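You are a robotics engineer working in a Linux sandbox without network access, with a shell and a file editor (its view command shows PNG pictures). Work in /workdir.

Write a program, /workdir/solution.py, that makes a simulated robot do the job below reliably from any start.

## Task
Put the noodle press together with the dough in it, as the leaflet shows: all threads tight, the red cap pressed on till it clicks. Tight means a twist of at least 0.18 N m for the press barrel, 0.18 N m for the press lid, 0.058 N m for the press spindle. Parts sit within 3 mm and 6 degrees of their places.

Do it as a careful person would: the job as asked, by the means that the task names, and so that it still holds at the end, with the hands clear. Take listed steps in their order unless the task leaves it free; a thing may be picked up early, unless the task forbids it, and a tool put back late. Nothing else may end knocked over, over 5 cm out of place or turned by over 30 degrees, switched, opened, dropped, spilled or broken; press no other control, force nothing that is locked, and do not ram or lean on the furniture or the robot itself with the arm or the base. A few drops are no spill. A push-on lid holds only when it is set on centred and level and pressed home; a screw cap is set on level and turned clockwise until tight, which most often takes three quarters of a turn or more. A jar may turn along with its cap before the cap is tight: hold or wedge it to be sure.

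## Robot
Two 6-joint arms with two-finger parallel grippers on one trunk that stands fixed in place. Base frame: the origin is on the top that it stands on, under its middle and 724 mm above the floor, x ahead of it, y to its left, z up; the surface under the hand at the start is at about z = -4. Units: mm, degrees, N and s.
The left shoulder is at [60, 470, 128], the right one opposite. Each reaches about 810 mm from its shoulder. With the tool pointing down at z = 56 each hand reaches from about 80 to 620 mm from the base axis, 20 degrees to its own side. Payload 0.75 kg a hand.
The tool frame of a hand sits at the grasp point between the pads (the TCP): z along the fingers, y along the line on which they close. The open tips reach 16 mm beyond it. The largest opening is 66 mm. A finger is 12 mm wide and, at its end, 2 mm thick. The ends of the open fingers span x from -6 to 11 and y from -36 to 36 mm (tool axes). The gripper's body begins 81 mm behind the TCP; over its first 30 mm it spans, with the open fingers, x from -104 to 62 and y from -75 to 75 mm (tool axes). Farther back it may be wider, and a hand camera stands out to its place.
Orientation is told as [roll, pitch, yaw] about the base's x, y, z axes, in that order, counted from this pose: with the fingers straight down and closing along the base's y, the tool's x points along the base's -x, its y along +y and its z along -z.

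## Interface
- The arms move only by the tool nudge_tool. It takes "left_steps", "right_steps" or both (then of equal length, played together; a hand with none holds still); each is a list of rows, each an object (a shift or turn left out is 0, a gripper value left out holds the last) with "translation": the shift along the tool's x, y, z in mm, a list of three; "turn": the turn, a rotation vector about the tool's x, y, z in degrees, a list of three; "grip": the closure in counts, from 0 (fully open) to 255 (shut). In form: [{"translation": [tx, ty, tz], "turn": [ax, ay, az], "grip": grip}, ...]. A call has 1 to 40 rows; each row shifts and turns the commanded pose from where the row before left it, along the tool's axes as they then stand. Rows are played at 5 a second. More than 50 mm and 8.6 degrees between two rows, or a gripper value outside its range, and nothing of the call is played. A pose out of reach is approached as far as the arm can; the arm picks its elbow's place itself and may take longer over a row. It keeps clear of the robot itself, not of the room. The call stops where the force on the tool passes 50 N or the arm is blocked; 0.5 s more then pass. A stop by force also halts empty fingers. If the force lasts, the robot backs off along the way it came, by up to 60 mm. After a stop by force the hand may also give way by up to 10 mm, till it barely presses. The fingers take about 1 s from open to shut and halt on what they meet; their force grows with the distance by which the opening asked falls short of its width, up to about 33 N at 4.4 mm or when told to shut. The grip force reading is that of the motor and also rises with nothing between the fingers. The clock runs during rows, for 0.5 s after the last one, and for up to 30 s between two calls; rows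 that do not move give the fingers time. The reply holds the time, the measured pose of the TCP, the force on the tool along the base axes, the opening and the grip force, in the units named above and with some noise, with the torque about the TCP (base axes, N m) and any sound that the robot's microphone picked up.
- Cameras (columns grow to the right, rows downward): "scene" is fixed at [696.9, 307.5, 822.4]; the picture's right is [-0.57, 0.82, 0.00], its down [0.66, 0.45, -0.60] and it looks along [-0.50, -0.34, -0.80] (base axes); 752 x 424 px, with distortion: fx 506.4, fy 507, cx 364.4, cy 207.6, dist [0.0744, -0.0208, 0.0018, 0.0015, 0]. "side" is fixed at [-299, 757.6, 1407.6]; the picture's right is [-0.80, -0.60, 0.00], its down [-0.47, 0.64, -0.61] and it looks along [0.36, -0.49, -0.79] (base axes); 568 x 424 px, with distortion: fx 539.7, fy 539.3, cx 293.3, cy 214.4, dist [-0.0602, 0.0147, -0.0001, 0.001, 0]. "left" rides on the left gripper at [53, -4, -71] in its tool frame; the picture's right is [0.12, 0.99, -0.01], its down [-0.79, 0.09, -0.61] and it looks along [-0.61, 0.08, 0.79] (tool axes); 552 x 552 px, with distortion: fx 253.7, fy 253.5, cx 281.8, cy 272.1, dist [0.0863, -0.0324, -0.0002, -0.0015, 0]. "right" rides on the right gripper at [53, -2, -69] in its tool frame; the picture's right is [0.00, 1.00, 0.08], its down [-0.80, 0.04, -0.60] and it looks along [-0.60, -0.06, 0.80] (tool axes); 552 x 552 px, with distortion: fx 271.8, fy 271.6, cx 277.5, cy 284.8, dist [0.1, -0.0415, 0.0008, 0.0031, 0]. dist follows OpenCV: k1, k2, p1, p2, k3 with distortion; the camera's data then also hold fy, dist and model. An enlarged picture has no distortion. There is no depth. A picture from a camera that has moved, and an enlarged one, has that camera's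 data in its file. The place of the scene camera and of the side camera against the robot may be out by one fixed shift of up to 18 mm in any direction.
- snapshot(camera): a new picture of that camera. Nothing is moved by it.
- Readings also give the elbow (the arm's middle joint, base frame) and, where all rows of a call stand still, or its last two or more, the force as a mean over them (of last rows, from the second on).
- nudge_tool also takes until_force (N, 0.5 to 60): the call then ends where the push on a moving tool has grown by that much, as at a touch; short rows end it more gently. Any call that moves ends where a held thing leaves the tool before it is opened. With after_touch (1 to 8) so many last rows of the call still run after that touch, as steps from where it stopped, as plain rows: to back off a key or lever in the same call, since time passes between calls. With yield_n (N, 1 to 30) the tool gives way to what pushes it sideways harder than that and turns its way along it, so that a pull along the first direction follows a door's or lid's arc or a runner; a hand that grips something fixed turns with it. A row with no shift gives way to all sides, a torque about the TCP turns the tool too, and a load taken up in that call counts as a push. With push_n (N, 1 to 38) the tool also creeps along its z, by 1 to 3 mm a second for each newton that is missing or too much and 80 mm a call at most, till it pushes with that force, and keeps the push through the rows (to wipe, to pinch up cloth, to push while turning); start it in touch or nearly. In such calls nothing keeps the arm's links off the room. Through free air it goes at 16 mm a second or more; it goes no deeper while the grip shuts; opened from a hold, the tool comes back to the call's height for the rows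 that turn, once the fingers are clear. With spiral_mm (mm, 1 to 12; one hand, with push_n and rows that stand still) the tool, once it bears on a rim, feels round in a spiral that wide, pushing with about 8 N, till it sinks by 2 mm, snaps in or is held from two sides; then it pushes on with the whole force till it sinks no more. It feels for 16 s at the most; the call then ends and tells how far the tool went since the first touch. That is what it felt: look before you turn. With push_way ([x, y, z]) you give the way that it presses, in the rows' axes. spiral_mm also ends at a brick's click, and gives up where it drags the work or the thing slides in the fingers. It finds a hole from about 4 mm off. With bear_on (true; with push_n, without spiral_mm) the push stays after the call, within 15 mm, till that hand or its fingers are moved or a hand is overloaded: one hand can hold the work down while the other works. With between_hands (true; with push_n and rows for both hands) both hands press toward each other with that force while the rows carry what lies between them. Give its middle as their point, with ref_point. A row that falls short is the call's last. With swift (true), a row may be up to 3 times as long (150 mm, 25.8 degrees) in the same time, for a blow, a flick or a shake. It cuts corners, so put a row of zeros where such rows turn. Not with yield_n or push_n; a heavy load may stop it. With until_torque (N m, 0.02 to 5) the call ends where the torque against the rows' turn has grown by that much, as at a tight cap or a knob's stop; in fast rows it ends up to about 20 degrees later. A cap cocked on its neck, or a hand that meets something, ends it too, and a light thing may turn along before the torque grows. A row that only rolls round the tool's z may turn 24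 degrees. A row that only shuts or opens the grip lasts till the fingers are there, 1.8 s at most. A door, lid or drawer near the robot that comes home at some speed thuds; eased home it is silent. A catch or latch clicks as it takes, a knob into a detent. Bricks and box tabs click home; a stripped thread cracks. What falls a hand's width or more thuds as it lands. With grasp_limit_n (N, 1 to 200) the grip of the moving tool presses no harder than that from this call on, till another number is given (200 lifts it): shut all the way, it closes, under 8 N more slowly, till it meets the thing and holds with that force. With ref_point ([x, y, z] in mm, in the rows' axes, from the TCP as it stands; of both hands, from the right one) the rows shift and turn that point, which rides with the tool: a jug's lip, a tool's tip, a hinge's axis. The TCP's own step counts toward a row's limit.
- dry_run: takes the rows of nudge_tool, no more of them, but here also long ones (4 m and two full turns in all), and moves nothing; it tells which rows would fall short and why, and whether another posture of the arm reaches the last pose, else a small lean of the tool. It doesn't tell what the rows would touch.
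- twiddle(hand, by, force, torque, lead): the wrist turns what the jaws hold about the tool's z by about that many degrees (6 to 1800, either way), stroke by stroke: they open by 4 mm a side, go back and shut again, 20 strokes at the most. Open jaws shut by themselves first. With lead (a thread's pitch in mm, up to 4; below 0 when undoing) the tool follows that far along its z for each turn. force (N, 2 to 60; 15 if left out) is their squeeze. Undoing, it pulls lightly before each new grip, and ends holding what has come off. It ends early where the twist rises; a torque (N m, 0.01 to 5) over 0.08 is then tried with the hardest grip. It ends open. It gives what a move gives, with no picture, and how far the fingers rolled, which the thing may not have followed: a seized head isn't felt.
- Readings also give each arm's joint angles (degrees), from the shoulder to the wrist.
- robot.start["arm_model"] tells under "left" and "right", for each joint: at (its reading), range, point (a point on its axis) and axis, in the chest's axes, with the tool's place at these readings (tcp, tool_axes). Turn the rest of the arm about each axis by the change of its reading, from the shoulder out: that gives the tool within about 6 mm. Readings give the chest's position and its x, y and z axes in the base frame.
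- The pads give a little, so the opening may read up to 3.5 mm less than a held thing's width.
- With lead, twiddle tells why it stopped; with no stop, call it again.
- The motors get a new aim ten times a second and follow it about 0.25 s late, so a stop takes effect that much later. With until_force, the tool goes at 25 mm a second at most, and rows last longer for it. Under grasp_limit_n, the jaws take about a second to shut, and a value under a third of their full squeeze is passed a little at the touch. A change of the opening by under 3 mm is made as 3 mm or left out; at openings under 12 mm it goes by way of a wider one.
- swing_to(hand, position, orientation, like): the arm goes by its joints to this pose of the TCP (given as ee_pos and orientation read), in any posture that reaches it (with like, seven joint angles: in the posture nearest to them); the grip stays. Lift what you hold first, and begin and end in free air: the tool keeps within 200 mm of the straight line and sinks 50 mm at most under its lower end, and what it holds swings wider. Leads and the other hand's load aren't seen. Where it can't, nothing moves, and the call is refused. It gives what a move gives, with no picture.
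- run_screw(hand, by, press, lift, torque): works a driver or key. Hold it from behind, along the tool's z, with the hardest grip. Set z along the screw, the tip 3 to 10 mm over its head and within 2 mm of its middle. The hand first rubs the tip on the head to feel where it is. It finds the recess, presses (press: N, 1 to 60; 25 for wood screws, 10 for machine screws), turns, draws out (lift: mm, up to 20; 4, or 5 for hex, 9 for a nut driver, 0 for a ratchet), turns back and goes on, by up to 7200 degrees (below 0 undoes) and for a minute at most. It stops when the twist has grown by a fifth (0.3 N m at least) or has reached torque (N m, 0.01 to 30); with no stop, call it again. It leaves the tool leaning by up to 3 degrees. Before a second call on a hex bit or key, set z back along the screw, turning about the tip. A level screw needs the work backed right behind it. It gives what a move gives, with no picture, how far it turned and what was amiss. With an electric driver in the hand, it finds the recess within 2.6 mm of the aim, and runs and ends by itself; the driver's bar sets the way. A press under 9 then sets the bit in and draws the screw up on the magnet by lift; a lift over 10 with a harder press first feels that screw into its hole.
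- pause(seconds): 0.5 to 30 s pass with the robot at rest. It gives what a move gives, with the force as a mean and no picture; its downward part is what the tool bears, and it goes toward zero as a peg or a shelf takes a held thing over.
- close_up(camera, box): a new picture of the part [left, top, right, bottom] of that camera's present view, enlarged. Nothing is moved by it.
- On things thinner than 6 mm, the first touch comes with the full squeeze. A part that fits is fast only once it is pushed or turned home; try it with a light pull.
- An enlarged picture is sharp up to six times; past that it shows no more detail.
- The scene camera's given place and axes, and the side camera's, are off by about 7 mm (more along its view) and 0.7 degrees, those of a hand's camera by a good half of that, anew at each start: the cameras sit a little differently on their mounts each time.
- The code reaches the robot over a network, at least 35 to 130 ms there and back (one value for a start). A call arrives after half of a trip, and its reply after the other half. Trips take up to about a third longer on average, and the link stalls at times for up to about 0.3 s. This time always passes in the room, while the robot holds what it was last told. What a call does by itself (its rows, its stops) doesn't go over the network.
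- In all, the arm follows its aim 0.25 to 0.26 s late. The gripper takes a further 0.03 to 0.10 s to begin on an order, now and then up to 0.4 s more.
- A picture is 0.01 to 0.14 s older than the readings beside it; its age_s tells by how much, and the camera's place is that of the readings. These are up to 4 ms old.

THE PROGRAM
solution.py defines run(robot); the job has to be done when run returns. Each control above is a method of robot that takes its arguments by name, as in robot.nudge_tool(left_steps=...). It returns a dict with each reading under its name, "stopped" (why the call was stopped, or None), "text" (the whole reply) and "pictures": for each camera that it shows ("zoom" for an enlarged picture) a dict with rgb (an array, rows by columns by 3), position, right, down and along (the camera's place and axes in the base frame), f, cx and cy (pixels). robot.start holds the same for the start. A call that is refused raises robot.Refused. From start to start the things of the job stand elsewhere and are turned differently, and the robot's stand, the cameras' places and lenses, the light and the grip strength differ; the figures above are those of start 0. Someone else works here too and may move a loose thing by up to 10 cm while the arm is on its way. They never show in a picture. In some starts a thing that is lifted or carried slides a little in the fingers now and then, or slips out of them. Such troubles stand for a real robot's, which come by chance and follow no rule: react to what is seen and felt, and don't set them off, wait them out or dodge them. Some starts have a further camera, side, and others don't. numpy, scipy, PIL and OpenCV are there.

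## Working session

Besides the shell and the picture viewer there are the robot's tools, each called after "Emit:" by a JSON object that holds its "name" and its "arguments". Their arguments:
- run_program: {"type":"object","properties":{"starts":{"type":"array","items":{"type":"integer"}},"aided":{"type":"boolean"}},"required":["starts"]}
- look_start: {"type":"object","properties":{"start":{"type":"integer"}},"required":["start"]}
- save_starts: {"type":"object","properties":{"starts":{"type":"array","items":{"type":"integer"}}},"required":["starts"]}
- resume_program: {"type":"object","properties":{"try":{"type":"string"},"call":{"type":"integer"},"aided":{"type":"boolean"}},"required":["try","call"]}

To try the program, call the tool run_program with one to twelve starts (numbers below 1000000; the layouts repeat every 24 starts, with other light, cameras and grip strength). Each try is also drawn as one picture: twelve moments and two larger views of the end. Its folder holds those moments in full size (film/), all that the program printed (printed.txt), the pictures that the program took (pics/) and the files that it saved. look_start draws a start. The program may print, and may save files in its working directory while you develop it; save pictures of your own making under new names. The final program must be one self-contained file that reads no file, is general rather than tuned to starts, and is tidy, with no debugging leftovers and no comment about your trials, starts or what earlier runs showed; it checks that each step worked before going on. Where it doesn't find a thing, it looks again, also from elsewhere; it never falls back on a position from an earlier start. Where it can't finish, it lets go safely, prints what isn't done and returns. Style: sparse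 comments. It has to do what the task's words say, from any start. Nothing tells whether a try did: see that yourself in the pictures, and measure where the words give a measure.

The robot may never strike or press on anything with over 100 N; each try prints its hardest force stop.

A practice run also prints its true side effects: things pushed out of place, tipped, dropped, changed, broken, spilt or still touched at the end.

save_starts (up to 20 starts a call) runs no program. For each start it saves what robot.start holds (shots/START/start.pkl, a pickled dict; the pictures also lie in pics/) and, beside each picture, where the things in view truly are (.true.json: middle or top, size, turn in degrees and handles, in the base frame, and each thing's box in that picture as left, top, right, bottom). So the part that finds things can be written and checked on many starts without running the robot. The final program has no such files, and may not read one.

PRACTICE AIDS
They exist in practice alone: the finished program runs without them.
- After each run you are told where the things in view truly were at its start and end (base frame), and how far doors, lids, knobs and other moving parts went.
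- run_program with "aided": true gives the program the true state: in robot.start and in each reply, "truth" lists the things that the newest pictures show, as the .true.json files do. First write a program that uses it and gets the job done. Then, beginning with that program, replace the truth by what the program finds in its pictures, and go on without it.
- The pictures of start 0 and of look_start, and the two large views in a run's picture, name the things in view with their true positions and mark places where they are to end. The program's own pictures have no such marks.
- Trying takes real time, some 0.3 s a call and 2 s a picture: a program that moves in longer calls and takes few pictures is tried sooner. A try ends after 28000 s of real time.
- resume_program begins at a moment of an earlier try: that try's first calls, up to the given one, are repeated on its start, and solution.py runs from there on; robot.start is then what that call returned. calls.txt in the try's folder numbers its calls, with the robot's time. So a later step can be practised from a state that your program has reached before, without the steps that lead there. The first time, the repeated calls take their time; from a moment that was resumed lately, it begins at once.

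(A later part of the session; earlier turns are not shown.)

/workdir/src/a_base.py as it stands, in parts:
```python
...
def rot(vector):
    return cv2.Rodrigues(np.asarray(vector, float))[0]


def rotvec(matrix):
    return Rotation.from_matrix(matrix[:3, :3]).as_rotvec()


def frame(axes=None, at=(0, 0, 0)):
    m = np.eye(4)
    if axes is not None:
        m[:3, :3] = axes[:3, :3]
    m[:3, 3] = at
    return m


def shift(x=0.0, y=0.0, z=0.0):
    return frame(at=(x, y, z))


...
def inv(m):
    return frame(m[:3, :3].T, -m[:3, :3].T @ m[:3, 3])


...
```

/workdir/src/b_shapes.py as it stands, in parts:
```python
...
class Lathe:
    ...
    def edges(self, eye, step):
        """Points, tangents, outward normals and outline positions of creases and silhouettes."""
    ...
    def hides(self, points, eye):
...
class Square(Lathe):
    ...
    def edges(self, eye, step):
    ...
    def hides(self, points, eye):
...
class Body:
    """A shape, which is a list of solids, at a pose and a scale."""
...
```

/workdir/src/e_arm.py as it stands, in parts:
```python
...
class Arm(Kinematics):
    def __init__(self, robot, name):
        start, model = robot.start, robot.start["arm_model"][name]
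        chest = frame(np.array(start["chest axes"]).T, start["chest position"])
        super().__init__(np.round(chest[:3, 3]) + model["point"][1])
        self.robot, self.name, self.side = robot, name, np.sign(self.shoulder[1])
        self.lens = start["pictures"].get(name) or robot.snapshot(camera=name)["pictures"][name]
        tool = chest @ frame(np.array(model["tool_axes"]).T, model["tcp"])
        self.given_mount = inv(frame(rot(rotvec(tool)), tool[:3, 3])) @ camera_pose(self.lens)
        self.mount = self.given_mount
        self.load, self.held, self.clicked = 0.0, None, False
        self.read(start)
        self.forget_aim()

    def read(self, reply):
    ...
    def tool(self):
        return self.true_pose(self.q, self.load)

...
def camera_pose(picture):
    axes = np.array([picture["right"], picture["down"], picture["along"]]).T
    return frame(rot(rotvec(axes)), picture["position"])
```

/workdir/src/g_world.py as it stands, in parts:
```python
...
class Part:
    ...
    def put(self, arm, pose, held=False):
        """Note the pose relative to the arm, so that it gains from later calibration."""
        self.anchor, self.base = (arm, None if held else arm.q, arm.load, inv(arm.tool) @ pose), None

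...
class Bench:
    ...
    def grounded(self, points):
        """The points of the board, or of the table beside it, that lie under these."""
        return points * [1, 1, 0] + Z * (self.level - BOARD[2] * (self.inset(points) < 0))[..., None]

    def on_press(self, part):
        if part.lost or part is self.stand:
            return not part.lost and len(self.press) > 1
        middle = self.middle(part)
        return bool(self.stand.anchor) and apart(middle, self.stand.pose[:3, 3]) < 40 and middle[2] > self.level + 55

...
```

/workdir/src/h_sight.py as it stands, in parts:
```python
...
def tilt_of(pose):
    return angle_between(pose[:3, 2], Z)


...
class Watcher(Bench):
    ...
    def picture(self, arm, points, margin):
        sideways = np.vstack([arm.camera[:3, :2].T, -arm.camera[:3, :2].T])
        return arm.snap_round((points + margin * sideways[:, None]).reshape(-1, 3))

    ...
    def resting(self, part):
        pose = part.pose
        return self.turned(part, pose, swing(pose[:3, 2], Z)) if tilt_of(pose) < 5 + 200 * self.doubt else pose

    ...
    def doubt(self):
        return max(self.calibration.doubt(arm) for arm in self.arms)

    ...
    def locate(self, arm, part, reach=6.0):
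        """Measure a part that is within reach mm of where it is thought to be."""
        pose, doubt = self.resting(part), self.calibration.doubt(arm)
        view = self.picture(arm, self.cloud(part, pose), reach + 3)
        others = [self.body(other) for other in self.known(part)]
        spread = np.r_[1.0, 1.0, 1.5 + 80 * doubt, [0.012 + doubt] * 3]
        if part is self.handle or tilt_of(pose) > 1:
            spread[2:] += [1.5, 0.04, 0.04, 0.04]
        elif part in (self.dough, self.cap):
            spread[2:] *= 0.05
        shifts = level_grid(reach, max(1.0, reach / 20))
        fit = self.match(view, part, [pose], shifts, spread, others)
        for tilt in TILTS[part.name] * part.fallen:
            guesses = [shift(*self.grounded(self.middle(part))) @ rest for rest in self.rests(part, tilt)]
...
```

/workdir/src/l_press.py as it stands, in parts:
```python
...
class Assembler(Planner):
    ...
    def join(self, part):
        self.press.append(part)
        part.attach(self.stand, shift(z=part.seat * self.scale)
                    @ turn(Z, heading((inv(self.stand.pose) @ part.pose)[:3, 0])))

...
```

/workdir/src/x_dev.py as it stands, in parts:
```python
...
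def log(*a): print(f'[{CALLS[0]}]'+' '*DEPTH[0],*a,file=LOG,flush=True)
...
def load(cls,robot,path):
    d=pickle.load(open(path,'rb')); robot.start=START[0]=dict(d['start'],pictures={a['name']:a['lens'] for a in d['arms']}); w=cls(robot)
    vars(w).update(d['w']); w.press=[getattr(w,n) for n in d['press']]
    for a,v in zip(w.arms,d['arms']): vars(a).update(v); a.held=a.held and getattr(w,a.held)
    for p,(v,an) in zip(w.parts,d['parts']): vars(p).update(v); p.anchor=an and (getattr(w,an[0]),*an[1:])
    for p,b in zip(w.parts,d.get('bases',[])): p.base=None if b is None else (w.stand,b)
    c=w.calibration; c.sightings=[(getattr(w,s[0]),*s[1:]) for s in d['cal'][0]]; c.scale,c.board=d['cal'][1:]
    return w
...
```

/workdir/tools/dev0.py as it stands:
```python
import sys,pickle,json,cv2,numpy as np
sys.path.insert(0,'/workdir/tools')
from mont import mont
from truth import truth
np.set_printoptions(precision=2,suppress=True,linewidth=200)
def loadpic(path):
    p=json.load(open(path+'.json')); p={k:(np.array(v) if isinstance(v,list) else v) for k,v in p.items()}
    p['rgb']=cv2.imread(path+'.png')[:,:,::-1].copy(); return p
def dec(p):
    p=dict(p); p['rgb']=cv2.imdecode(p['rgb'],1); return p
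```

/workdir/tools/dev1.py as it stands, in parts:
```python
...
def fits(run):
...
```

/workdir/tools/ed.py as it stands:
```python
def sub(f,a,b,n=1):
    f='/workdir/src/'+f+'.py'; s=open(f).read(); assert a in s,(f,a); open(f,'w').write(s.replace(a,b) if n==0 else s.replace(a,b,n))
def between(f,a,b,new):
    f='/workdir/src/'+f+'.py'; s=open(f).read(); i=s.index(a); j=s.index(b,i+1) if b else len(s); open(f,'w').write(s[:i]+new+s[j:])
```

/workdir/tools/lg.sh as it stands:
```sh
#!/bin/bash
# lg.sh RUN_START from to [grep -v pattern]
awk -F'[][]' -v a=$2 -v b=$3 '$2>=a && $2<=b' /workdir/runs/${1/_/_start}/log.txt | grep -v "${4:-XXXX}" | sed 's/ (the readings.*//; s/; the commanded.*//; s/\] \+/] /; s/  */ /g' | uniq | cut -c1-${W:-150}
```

View /tmp/m.png

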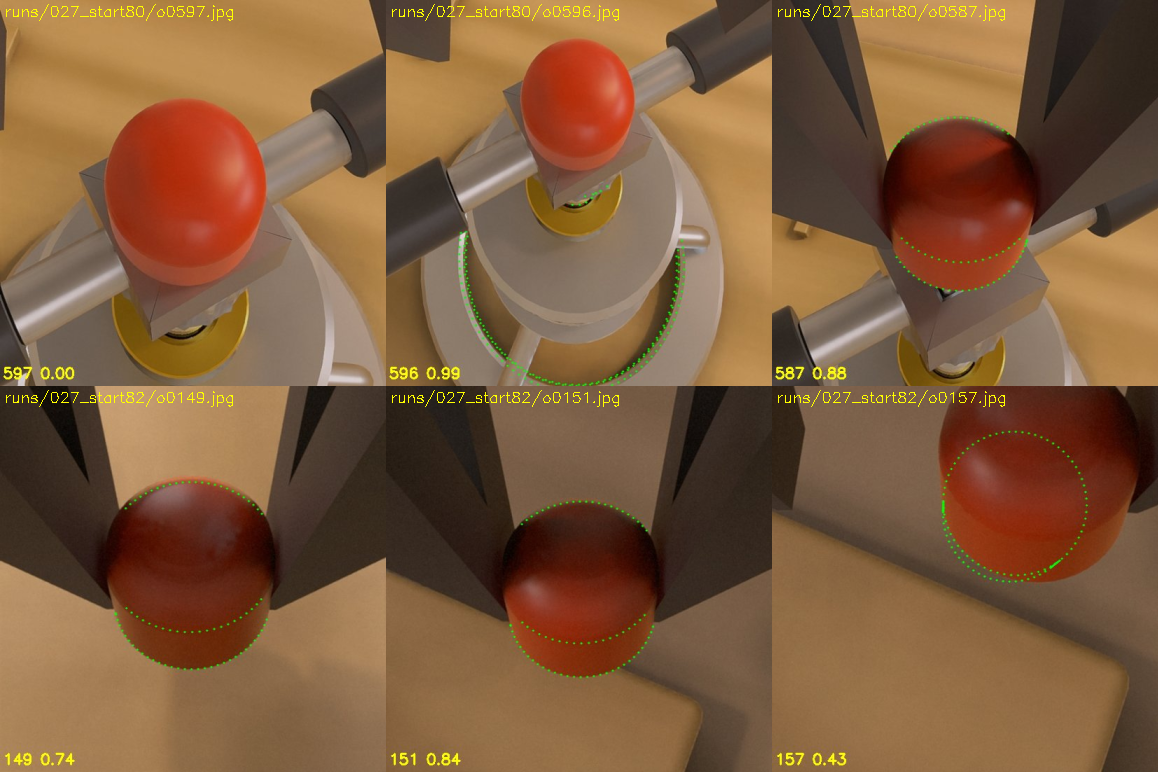

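```bash
cd /workdir && cat tools/dev1.py | head -40; python - <<'E'
import pickle,cv2,numpy as np
np.set_printoptions(precision=1,suppress=True)
f=open('/workdir/runs/027_start80/fits.pkl','rb')
while 1:
    try: d=pickle.load(f)
    except EOFError: break
    if d['call'] in (569,586,597):
        print(d['call'],cv2.imdecode(d['free'],0).mean(),d['pose'][:3,3],[(n,p[:3,3]) for n,p,s in d['others']])
E
```

```text
from dev0 import *
import glob
for f in sorted(glob.glob('/workdir/src/[a-w]_*.py')): exec(compile(open(f).read(),f,'exec'))
def mkview(p):
    R=Rotation.from_matrix(np.array([p['right'],p['down'],p['along']]).T).as_matrix()
    return View(p['rgb'],p['f'],(p['cx'],p['cy']),frame(R,p['position']))
def draw(v,bodies,k=1.0,others=(),flip=True,gamma=0.8):
    im=cv2.resize(((v.rgb[:,:,::-1]/255.)**gamma*255).astype(np.uint8),None,fx=k,fy=k,interpolation=cv2.INTER_CUBIC)
    for b in bodies:
        for u in outline(v,b,[o for o in list(bodies)+list(others) if o is not b])[1]:
            cv2.circle(im,tuple(np.rint(((u+.5)*k-.5)*16).astype(int)),14,(0,255,0),-1,cv2.LINE_AA,4)
    return im[::-1,::-1].copy() if flip else im
def coarse(v,body,reach=150):
    P,px,n,_=outline(v,body)
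    im=v.blurred(2.0); gx=cv2.Sobel(im,-1,1,0)/8; gy=cv2.Sobel(im,-1,0,1)/8
    a=(gx*gx-gy*gy).sum(2); b=(2*gx*gy).sum(2); m=(gx*gx+gy*gy).sum(2)+0.02**2
    F=cv2.GaussianBlur(np.dstack([a/m,b/m]),(0,0),2)
    g=np.arange(-reach,reach+1,3); S=np.stack(np.meshgrid(g,g),-1).reshape(-1,2)
    sel=slice(None,None,max(1,len(px)//150)); px=px[sel];n=n[sel]
    sc=(lookup(F,px+S[:,None])*np.c_[n[:,0]**2-n[:,1]**2,2*n[:,0]*n[:,1]]).sum((1,2))
    s=S[sc.argmax()]; c=px.mean(0)
    v.pose=frame(swing(v.rays(c+s),v.rays(c))@v.pose,v.eye)
def anchor(v,body,spread=(2,2,2,.03,.03,.001),rounds=(1,.7,.4,.2,.05),mid=0):
    """move the view so that it agrees with the body"""
    B=body.pose@shift(z=mid)
    f=Fit([v],lambda x:[Body(body.solids,moved(B,x)@shift(z=-mid),body.scale)],spread,rounds=rounds)
    v.pose=body.pose@inv(f.bodies[0].pose)@v.pose
    return f
def bundle(views,bodies,solids,free,iters=6,prior=[.5]*6,fp=.5):
    """free: list of groups of (solid,vertex,coord) moving together"""
    for it in range(iters):
        wid=max(0.9,3*0.7**it)
        A=[];b=[];W=[];n=len(free)+6*len(views)
        for k,(v,body) in enumerate(zip(views,bodies)):
            P,px,nr,spot=outline(v,body,spacing=3)
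            if len(P)<5: continue
            J=np.zeros((len(P),n))
            dp=lambda D:((v.project(P+1e-3*D)-px)*nr).sum(1)*1e3
            for j,e in enumerate(np.eye(3)):
                J[:,len(free)+6*k+j]=dp(e); J[:,len(free)+6*k+3+j]=dp(np.cross(e,P-body.pose[:3,3]))/50
569 0.9935773734509556 [ 377.8 -126.3  346.6] [('DIE', array([ 359.9, -126.2,   74.1])), ('DOUGH', array([ 359.9, -126.2,   83.8])), ('PISTON', array([ 359.9, -126.2,  132.9])), ('HANDLE', array([ 359.9, -126.2,  222.6])), ('CAP', array([ 343.8, -134.6,  271.4]))]
586 0.8882587691661415 [ 391.1 -118.8  322.8] [('DIE', array([ 359.4, -126.2,   73. ])), ('DOUGH', array([ 359.4, -126.2,   82.6])), ('PISTON', array([ 359.4, -126.2,  131.5])), ('HANDLE', array([ 359.4, -126.2,  221. ])), ('CAP', array([ 358.7, -126.7,  247.1]))]
597 0.9885364156689771 [ 391.8 -118.2  354. ] [('STAND', array([ 358.6, -126.4,   12.1])), ('DIE', array([ 358.6, -126.4,   77.5])), ('BARREL', array([ 358.6, -126.4,   70.1])), ('DOUGH', array([ 358.6, -126.4,   86.9])), ('PISTON', array([ 358.6, -126.4,  134.5])), ('LID', array([ 358.6, -126.4,  147.7])), ('SPINDLE', array([ 358.6, -126.4,  158.9])), ('HANDLE', array([ 358.6, -126.4,  221.5]))]
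597 0.9885364156689771 [ 391.8 -118.2  354. ] [('STAND', array([ 358.6, -126.4,   12.1])), ('DIE', array([ 358.6, -126.4,   77.5])), ('BARREL', array([ 358.6, -126.4,   70.1])), ('DOUGH', array([ 358.6, -126.4,   86.9])), ('PISTON', array([ 358.6, -126.4,  134.5])), ('LID', array([ 358.6, -126.4,  147.7])), ('SPINDLE', array([ 358.6, -126.4,  158.9])), ('HANDLE', array([ 358.6, -126.4,  221.5]))]
```

```bash
cd /workdir/tools && grep -n "def fits" -A14 dev1.py; python - <<'E'
from dev1 import *
import pickle
np.set_printoptions(precision=3,suppress=True)
f=open('/workdir/runs/027_start80/fits.pkl','rb')
while 1:
    d=pickle.load(f)
    if d['call']==597: break
B=lambda x:Body(globals()[x[0]],x[1],x[2])
cap=B(d['first'][0]); eye=d['pose'][:3,3]
P=cap.edges(eye,1)[0]; print(len(P)); print(cap.pose)
for o in d['others']: print(o[0],B(o).hides(P,eye).mean() if len(P) else 0, np.linalg.det(o[1]))
E
```

```text
76:def fits(run):
77-    import pickle
78-    f=open(f'/workdir/runs/{run}/fits.pkl','rb'); out=[]
79-    while True:
80-        try: d=pickle.load(f)
81-        except Exception: return out
82-        for k in('first','bodies','others'): d['n'+k]=[b[0] for b in d[k]]; d[k]=[Body(globals()[n],p,s) for n,p,s in d[k] if n!='?']
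83-        d['view']=lambda d=d:View(cv2.imdecode(d['jpg'],1)[:,:,::-1].copy(),d['f'],d['c'],d['pose'],cv2.imdecode(d['free'],0))
84-        out.append(d)
0
[[   0.963    0.232    0.     351.566]
 [  -0.228    0.967   -0.    -134.27 ]
 [   0.      -0.001    0.99   234.305]
 [   0.       0.       0.       1.   ]]
STAND 0 0.923633549163829
DIE 0 0.9236335491638291
BARREL 0 0.923633549163829
DOUGH 0 0.9236335491638292
PISTON 0 0.9236335491638292
LID 0 0.9236335491638291
SPINDLE 0 0.9236335491638291
HANDLE 0 0.923633549163829
```

```bash
cd /workdir/tools && python - <<'E'
from ed import *
sub('a_base','''def shift(x''','''def rigid(m):
    """The frame with its axes set square again."""
    return frame(rot(rotvec(m)), m[:3, 3])


def shift(x''')
sub('e_arm','inv(frame(rot(rotvec(tool)), tool[:3, 3]))','inv(rigid(tool))')
sub('e_arm','''    axes = np.array([picture["right"], picture["down"], picture["along"]]).T
    return frame(rot(rotvec(axes)), picture["position"])''','''    return rigid(frame(np.array([picture["right"], picture["down"], picture["along"]]).T, picture["position"]))''')
sub('g_world','arm.load, inv(arm.tool) @ pose), None','arm.load, rigid(inv(arm.tool) @ pose)), None')
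sub('h_sight','''        pose, doubt = self.resting(part), self.calibration.doubt(arm)
''','''        pose, doubt = self.resting(part), self.calibration.doubt(arm)
        if part in (self.dough, self.cap) and tilt_of(pose) < 1 and not self.on_press(part):
            pose = frame(pose, self.grounded(pose[:3, 3]))
''')
E
cd ..; tools/lg.sh 027_76 408 520 'find [^s]\|-> locate\|find stand'
```

```text
[408] glide miss [-0.14 0.34 1. ] <[242.4 -92.1 236.9] z[0.2 0.1] h44> F[-1.1, -0.6, -5.3] M[0.18, 0.04, 0.03] gap 35.9 0.0N
[409] glide miss [-0.22 -0.29 -1.39] <[242.5 -91.5 230.3] z[0.1 0.2] h44> F[2.3, 5.5, 3.3] M[-0.13, -0.01, 0.09] gap 35.9 0.1N
[409] settle True 3 [-0.22 -0.29 -1.39 -0.17 0.11 -0.02]
[410] gap (0,14) <[242.4 -91.4 230.3] z[-0. 0.2] h44> F[2.26, 6.36, 3.51] M[0.02, -0.09, 0.05] gap 19.7 12.9N
[412] TRUE spindle [248.0, -92.0, 203.0] 53.0 0 
[412] twist q5 159.3 lag 0.68 z 227.9 [1.7, 3.1, 5.9] 0.14 749.9 1149
[412] regrip spindle -160.00 55 21.80 14
[414] gap (36.32) <[242.9 -90.8 227.9] z[-0.1 0.1] h87> F[0.89, 1.1, 0.93] M[-0.11, 0.03, 0.06] gap 36.7 0.1N
[415] twist q5 -159.2 lag -0.81 z 227.9 [-0.4, 1.8, -0.2] -0.08 755.5 1155
[415] locate right spindle 5
[416] fit s=0.73 n=308 [ 0.66 0.42 0.15 0.36 -0.32 3.02] <[242.8 -90.9 160.4] z[-0.3 -0.4] h52>
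[416] fit s=0.73 n=307 [ 0.01 -0. 0.03 0. 0.01 1.18] <[242.8 -90.9 160.4] z[-0.3 -0.4] h53>
[417] gap (0,14) <[242.4 -91.3 227.9] z[-0.2 -0.1] h46> F[0.11, 1.49, 0.29] M[-0.09, -0.01, -0.08] gap 19.7 12.2N
[419] TRUE spindle [248.0, -92.0, 200.0] 94.0 0 
[419] twist q5 159.3 lag 0.68 z 225.3 [2.8, 5.8, 6.8] 0.08 765.0 1175
[419] regrip spindle -160.00 55 21.80 14
[421] gap (36.32) <[242.9 -90.4 225.5] z[-0.2 -0.1] h87> F[3.08, 7.21, 3.93] M[-0.07, 0.0, 0.07] gap 36.7 0.0N
[422] twist q5 -159.0 lag -1.02 z 225.4 [0.1, 1.1, 0.0] -0.13 770.5 1180
[422] locate right spindle 5
[423] fit s=0.73 n=305 [-0.28 -0.13 0.3 0.24 -0.31 1.62] <[242.5 -91.2 158.1] z[-0.3 -0.2] h95>
[423] fit s=0.73 n=303 [-0.1 -0.11 -0.32 0.18 -0.14 -2.01] <[242.5 -91.2 157.8] z[-0.5 -0.4] h178>
[424] glide miss [-0.26 0.2 1.46] <[242.5 -91.6 232.9] z[-0.2 -0.2] h44> F[0.7, -0.3, -5.0] M[0.08, -0.11, 0.12] gap 36.7 0.1N
[425] glide miss [-0.72 -0.54 -0.98] <[242.9 -91. 225.1] z[-0. 0.] h44> F[5.1, 10.4, 4.2] M[-0.06, 0.07, 0.1] gap 36.7 0.0N
[425] settle True 1 [-0.72 -0.54 -0.98 -0.04 -0.04 -0.04]
[426] gap (0,14) <[242.8 -91. 225.1] z[-0. 0.] h44> F[4.06, 7.41, 1.87] M[0.07, -0.03, 0.04] gap 19.4 12.3N
[428] TRUE spindle [247.0, -93.0, 198.0] 135.0 0 
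[428] twist q5 159.6 lag 0.39 z 222.2 [0.1, -2.7, -0.1] 0.12 784.9 1209
[428] regrip spindle -160.00 55 21.80 14
[430] gap (36.32) <[242.7 -90.3 221.2] z[-0.1 -0.1] h87> F[3.61, 7.33, 3.76] M[-0.12, -0.03, 0.02] gap 36.5 0.0N
[431] twist q5 -159.2 lag -0.80 z 221.3 [1.7, 2.2, 0.4] -0.08 790.5 1215
[431] locate right spindle 5
[432] fit s=0.69 n=299 [ 0.44 -0.28 0.37 0.32 -0.32 -0.18] <[242.6 -91. 155.3] z[-0.3 -0.3] h-139>
[432] fit s=0.71 n=299 [ 0.03 -0. 0.02 0.06 0.03 -4.04] <[242.7 -91. 155.3] z[-0.3 -0.4] h-133>
[433] gap (0,14) <[243.1 -90.7 221.2] z[-0. -0.2] h46> F[2.05, 3.93, 1.73] M[0.23, -0.12, 0.04] gap 19.7 12.4N
[435] TRUE spindle [248.0, -92.0, 195.0] -177.0 0 
[436] TRUE spindle [248.0, -92.0, 195.0] 176.0 0 
[436] twist q5 159.3 lag 0.70 z 218.7 [1.3, 1.8, 1.5] 0.15 806.2 1251
[436] regrip spindle -160.00 55 21.80 14
[438] gap (36.32) <[242.6 -90.1 218.7] z[-0.1 -0.3] h87> F[2.63, 4.88, 2.52] M[-0.06, 0.0, 0.1] gap 36.7 0.0N
[439] twist q5 -159.3 lag -0.73 z 218.5 [-1.9, -2.3, -3.2] -0.1 811.7 1256
[439] locate right spindle 5
[440] fit s=0.75 n=285 [-0.06 -0.23 -0. 0.26 -0.36 0.84] <[242.6 -91.4 152.8] z[-0.4 -0.3] h-91>
[440] fit s=0.74 n=285 [ 0. 0. -0.01 0.02 -0.02 0.24] <[242.6 -91.4 152.7] z[-0.4 -0.3] h-91>
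[441] glide miss [0.15 0.42 2.11] <[242.2 -91.9 225.9] z[-0.1 -0.3] h45> F[-0.6, -0.5, -5.4] M[0.06, -0.09, 0.17] gap 36.7 0.0N
[442] glide miss [-0.26 -0.13 -1.5 ] <[242.5 -91.5 220.5] z[0.1 0.2] h45> F[3.9, 9.5, 4.6] M[-0.07, 0.17, 0.08] gap 36.7 0.1N
[442] settle True 1 [-0.26 -0.13 -1.5 -0.17 0.14 -0.34]
[443] gap (0,14) <[242.6 -91.3 219.9] z[0.1 0.3] h44> F[3.76, 9.67, 3.71] M[-0.15, -0.04, 0.0] gap 19.4 12.2N
[445] TRUE stand [249.0, -104.0, 40.0] 51.0 0 
[445] TRUE die [249.0, -104.0, 76.0] -56.0 0 
[445] TRUE dough [250.0, -104.0, 104.0] 164.0 0 
[445] TRUE piston [249.0, -105.0, 139.0] 22.0 0 
[445] TRUE barrel [249.0, -104.0, 108.0] 103.0 0 
[445] TRUE lid [249.0, -105.0, 156.0] 94.0 0 
[445] TRUE spindle [249.0, -105.0, 195.0] 50.0 0 
[445] ## nudge_tool stopped in row 38 (right hand): the held thing left the tool
[445] !! the right arm was stopped: stopped in row 38 (right hand): the held thing left the tool
[445] come_clear
[447] gap (12.00) <[239.3 -88. 216.8] z[0.1 0.5] h104> F[-0.04, 0.79, -0.1] M[-0.09, 0.13, -0.03] gap 11.9 0.2N
[451] gap (40.60) <[326. 429.6 259. ] z[-1.9 -2.8] h172> F[-3.83, 1.51, -2.21] M[0.07, 0.09, -0.1] gap 40.8 0.0N
[453] survey
[455] gap (66.00) <[241.7 200.2 308.8] z[0.1 0.2] h-180> F[-3.02, 6.25, -5.45] M[0.06, 0.02, -0.1] gap 65.6 0.0N
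[462] gap (66.00) <[ 243.4 -199.2 310.6] z[ 0.1 -0. ] h-180> F[-1.19, -3.66, -2.96] M[-0.02, 0.12, 0.08] gap 65.6 0.2N
[467] find spindle LOST marks 0.00 0.33 1329
[473] find spindle LOST marks 0.00 0.26 1341
[485] find spindle LOST marks 0.00 0.32 1362
[485] find spindle [ 13. -94. -145.] tilt 3/0 marks 0.00 0.36 1380
[485] fit spindle
[485] take right spindle (55,21.80,0,0,0)
[487] gap (36.32) <[ 169.9 -229.5 290.7] z[-19.7 -0.2] h-180> F[-0.11, 0.45, 1.97] M[0.0, -0.11, -0.13] gap 36.7 0.0N
[488] locate right spindle 12
[489] fit s=0.13 n=316 [-0.3 -0.03 1.48 -0.07 0.19 -0.17] <[ 261.4 -192.5 8. ] z[0.2 0.1] h0>
[489] fit s=0.08 n=326 [-0.95 -0.83 1.23 -1.72 -0.04 -1.61] <[ 269.9 -197.5 7.6] z[-0. 1.7] h-2>
[489] fit s=0.18 n=322 [-0.1 -0.35 -0.88 -0.09 0.14 -4.06] <[ 302.1 -197.8 15.3] z[-56.9 4. ] h-3>
[489] fit s=0.13 n=379 [ 0.12 -0.28 0.58 -1.04 -1.83 -0.54] <[ 206.8 -186.7 14.5] z[56.7 -4.5] h169>
[489] fit s=0.19 n=330 [ 0.24 -0.27 -1.09 0.36 0.14 -0.06] <[ 302.3 -198. 14.1] z[-56.9 4.1] h83>
[489] fit s=0.10 n=394 [-0.22 1.08 0.65 0.81 -0.27 3.64] <[ 217.8 -193.1 14.6] z[57. -0.5] h-94>
[489] locate right spindle 45
[490] fit s=0.06 n=176 [ 0.64 0.54 -1.32 0.03 -0.59 -0.06] <[ 245. -242.8 5.2] z[-0.6 -0. ] h0>
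[490] fit s=0.07 n=174 [ 0.67 0.64 -1.01 0.06 -0.64 5.6 ] <[ 245. -242.7 5.3] z[-0.6 -0.1] h6>
[490] fit s=0.46 n=149 [ 0.39 -0.6 -2.81 -0.97 -0.65 -0.11] <[ 227.3 -196.8 12.6] z[ 38.1 -42.4] h130>
[490] fit s=0.36 n=90 [-1.09 0.28 -0.8 0.54 -0.19 -5.13] <[ 315.8 -304.6 11.6] z[-34.1 45.6] h-59>
[490] fit s=0.45 n=144 [ 0.06 0.16 -0.42 -0.58 -0.4 0.22] <[ 227.2 -197.2 11.7] z[ 38.2 -42.2] h-141>
[490] fit s=0.29 n=153 [ 0.05 0.92 3.16 0.57 -0.98 -4.33] <[ 281.6 -260.9 15. ] z[-35. 44.9] h35>
[490] !! the spindle is not where it was
[490] come_clear
[492] gap (48.70) <[ 261.6 -197.9 134.8] z[-0.1 0.4] h100> F[0.43, 0.42, -0.7] M[-0.07, 0.11, -0.01] gap 48.6 0.0N
[496] gap (66.00) <[326.4 429.7 260.3] z[-2.1 -2.6] h172> F[-0.07, -1.1, -1.19] M[0.04, -0.09, 0.12] gap 65.6 0.0N
[498] survey
[506] gap (66.00) <[ 242.9 -200.4 310. ] z[-0.1 -0. ] h180> F[-2.6, -6.47, -5.93] M[-0.03, 0.08, 0.11] gap 65.6 0.2N
[511] find spindle [ 251. 203. -152.] tilt 1/0 marks 0.00 0.36 1444
[511] fit spindle
[511] move spindle
[511] take left spindle (56.60,21.80,-32,0,3.00)
[513] gap (36.32) <[450.9 218.8 300.9] z[13.9 -0.1] h0> F[-8.63, 5.55, -6.09] M[0.09, 0.08, 0.14] gap 36.7 0.0N
[514] locate left spindle 12
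[515] fit s=0.12 n=258 [ 0.05 -0.94 -0.01 -0.42 -0.18 -0.04] <[506.7 97.8 -0.9] z[-0.2 0.4] h0>
[515] fit s=0.13 n=252 [-0.28 -0.54 -0.24 0.19 -1.45 0. ] <[509.3 98.6 -5.9] z[-1.5 -0.2] h-0>
[515] fit s=0.22 n=274 [-0.38 0.67 0.23 1.6 0.11 2.15] <[516.1 56.9 3.4] z[-8.1 56.3] h-83>
[515] fit s=0.26 n=293 [ 0.11 -1.02 -0.87 0.17 0.21 1.07] <[498.5 144.4 2.6] z[ 9.2 -56.2] h97>
[515] fit s=0.26 n=295 [ 0.95 -0.79 -1. 0.05 0.21 2.62] <[497.1 143.7 1.7] z[ 11.7 -55.7] h-169>
[515] fit s=0.18 n=271 [ 0.52 1.45 0.35 0.19 0.09 -1.77] <[514.2 62.5 1.9] z[-10. 56.] h9>
[515] locate left spindle 45
[516] fit s=0.34 n=170 [ 2.17 -0.4 1.03 -0.37 0.13 -0. ] <[521.9 80.4 0.1] z[0.1 0.4] h0>
[516] fit s=0.37 n=169 [-1.3 0.69 1.14 -0.66 0.31 16.21] <[518.3 81.2 -4.5] z[0.2 0.7] h16>
[516] fit s=0.37 n=137 [-1.23 -1.51 1.16 0.01 -1.27 -2.09] <[572.2 78. 6.4] z[-57.1 2.1] h-3>
[516] fit s=0.45 n=164 [-1.17 0.14 -0.38 0.07 -0.59 -0.5 ] <[504.2 72.6 5.6] z[57.1 -2.6] h178>
[516] fit s=0.46 n=170 [-0.58 -0.57 0.65 -0.01 0.21 0.65] <[503.6 71.9 6.4] z[57.1 -1.9] h-101>
[516] fit s=0.35 n=132 [-0.66 0.4 0.51 -0.16 -0.7 0.04] <[587.4 69.9 7.4] z[-57.2 1.9] h81>
[516] locate left spindle
[517] fit s=0.37 n=371 [-0.43 0.94 -0.52 3.62 -0.73 0.4 ] <[504.2 71.8 5.4] z[57.1 -1.8] h-100>
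[517] fit s=0.30 n=252 [ 1.66 2.12 -2.5 6.04 5.61 1.11] <[596.1 69.6 -1.3] z[-56.4 -0.1] h67>
[517] fit s=0.35 n=207 [-0.3 1.27 1.23 -1.64 1.33 -2.9 ] <[543.7 69.6 -4.4] z[1.4 1.6] h-3>
[517] fit s=0.19 n=358 [-0.79 -0.44 1.26 -1.78 0.16 2.19] <[537.4 22.7 6.9] z[ 3.8 57.1] h-94>
[517] fit s=0.20 n=308 [ 0.94 1.55 0.12 0.41 -0.04 -7.4 ] <[555.5 114.3 7.3] z[-11.1 -56.1] h79>
[517] fit s=0.37 n=368 [ 0.04 0.38 -0.04 1.75 -0.08 0.11] <[504.3 71.8 5.4] z[57.1 -1.9] h-92>
[517] fit s=0.27 n=260 [-0.85 -1.26 -3.56 -1.89 2.24 1.46] <[588.4 69.1 0.2] z[-56.9 0.6] h90>
[517] !! the spindle is not where it was
[517] come_clear
[519] gap (48.70) <[493.7 98.8 129.4] z[30.4 -0.1] h180> F[0.05, 1.15, -0.78] M[-0.05, 0.03, -0.13] gap 48.6 0.0N
```

```bash
cd /workdir && tools/lg.sh 027_76 636 657 'find [^s]\|-> locate\|find stand\|fit s\|TRUE [dpbl]'; python - <<'E'
import re,glob
for f in sorted(glob.glob('/workdir/runs/027_start*/log.txt')):
    L=open(f).read().split('\n'); cur=None; out=[]
    for l in L:
        m=re.search(r'\] +(screw|tighten) (\w+)',l)
        if m: cur=m.group(1); out.append(('\n   '+m.group(2) if cur=='screw' else ' T')+':')
        if cur and 'regrip' in l and cur=='tighten': out.append('R')
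        m=re.search(r'twist q5 (\S+) lag (\S+) z (\S+) \[.*\] (\S+)',l)
        if m and cur and float(m.group(2))>-0.3 or (m and cur=='screw' and float(m.group(1))>-155): out.append((f'{float(m.group(1)):.0f}/' if cur=='screw' else '')+m.group(4).replace('0.','.'))
        if 'let_go' in l: cur=None
    print(f[-10:-8],' '.join(out))
E
```

```text
[640] find spindle LOST marks 0.00 0.26 1748
[640] look_on_press spindle
[642] locate_press right 10
[643] locate right spindle 15
[644] screw spindle
[644] regrip spindle -160.00 55 21.80 14
[646] gap (36.32) <[ 246.6 -103.2 282.5] z[0. 0.1] h-117> F[0.24, 1.09, -0.21] M[-0.08, -0.03, -0.04] gap 36.7 0.1N
[647] twist q5 -159.5 lag -0.50 z 281.4 [0.8, 1.2, 0.7] -0.05 1266.8 1763
[647] locate right spindle 5
[649] glide miss [0.56 0.11 1.64] <[ 242.9 -103.2 288.7] z[ 0.1 -0.1] h44> F[-2.2, -6.9, -5.0] M[-0.02, 0.02, 0.11] gap 36.7 0.0N
[650] glide miss [ 0.86 0.15 -0.76] <[ 242.6 -103.2 217.9] z[-0. -0.3] h44> F[4.0, 10.3, 4.2] M[-0.15, 0.02, 0.11] gap 36.7 0.1N
[650] settle True 1 [ 0.86 0.15 -0.76 0.31 -0.02 -0.18]
[651] gap (0,14) <[ 242.6 -103.7 217.7] z[ 0.1 -0.1] h44> F[3.67, 8.79, 2.59] M[-0.01, -0.03, 0.06] gap 19.7 12.6N
[653] TRUE stand [247.0, -116.0, 43.0] 35.0 5 
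[653] TRUE spindle [234.0, -118.0, 197.0] 34.0 5 
[653] ## nudge_tool stopped in row 15 (right hand): the held thing left the tool
[653] !! the right arm was stopped: stopped in row 15 (right hand): the held thing left the tool
[653] come_clear
[655] gap (12.00) <[ 246.2 -105.5 215.9] z[ 0.2 -0.4] h-161> F[-1.23, -3.07, -2.6] M[0.14, -0.04, -0.02] gap 11.9 0.0N
[656] TRUE stand [250.0, -116.0, 40.0] 35.0 0 
[656] TRUE spindle [250.0, -116.0, 194.0] 34.0 0 
75 
   barrel: -160/-.08 159/.12 159/.09 -6/-.25  T: R -.08 .26 .24 .29 .25 .26 .26 .2 .48 .52 
   lid: 159/.09 160/.08 -160/-.09 -1/-.27  T: R -.09 .28 .25 .26 .24 .27 .52 .54 
   spindle: 160/.09 160/.08 159/.11 119/-.11  T: R -.07 .33 .4
76 
   barrel: 159/.13 159/.12 89/-.26  T: R -.08 .24 .27 .28 .57 .51 
   lid: 159/.12 159/.12 102/-.21  T: R .01 .24 .34 .51 .55 
   spindle: 159/.14 159/.08 160/.12 159/.15 
   spindle:
77 
   barrel: 160/.16 159/.17 43/-.33  T: R -.12 .25 .31 .37 .34 .33 .39 .39 .4 .42 .43 .41 .42 .43 .49 .57 
   lid: 160/.14 159/.15 52/-.29  T: R -.08 .3 .5 .47 
   spindle: 160/.16 159/.14 159/.15 -26/-.14  T: R -.13 .16 .16 .18 .19 .16 .33 .37
78 
   barrel: 159/.11 159/.09 138/-.3  T: R -.08 .27 .34 .29 .32 .34 .32 .3 .37 .35 .73 
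   lid: 159/.16 159/.18 134/-.27  T: R -.09 .29 .31 .31 .38 .38 .37 .39 .35 .42 .38 .38 .68 
   spindle: 160/.09 160/.07 92/-.2  T: R -.04 .2 .31
79 
   barrel: 159/.1 159/.16 -39/-.24  T: R -.11 .25 .27 .33 .25 .28 .3 .82 
   lid: 159/.11 159/.13 -34/-.28  T: R -.07 .32 .69 
   spindle: 159/.12 160/.08 98/-.18  T: R .0 .15 .24 .75
80 
   barrel: 159/.11 159/.12 -94/-.28  T: R -.07 .28 .66 
   lid: 159/.09 160/.1 -99/-.27  T: R -.12 .26 .26 .25 .35 .43 .46 
   spindle: 159/.11 159/.07 -160/-.06 160/.09 135/-.16  T: R -.08 .14 .19 .2 .17 .17 .19 .19 .15 .14 .15 .19 .23 .27
81 
   barrel: 159/.13 160/.1 159/.14 -160/-.11 -128/-.31  T: R -.07 .16 .29 .29 .25 .28 .29 .27 .38 .41 .47 .4 .46 .39 .43 .44 .45 .41 .41 .49 
   lid: 159/.15 160/.11 159/.1 -136/-.31  T: R -.1 .29 .31 .29 .33 .31 .35 .33 .34 .36 .37 .45 .55 
   spindle: 159/.09 -160/-.11 159/.12 160/.06 159/.19 -153/-.14  T: R -.02 .34 .34
82 
   barrel: 159/.08 159/.13 -134/-.28  T: R -.08 .27 .28 .28 .3 .26 .3 .31 .76 
   lid: 159/.09 159/.1 -131/-.24  T: R .07 .27 .46 .77 
   spindle: 159/.09 160/.08 141/-.17  T: R .12 .13 .42
```

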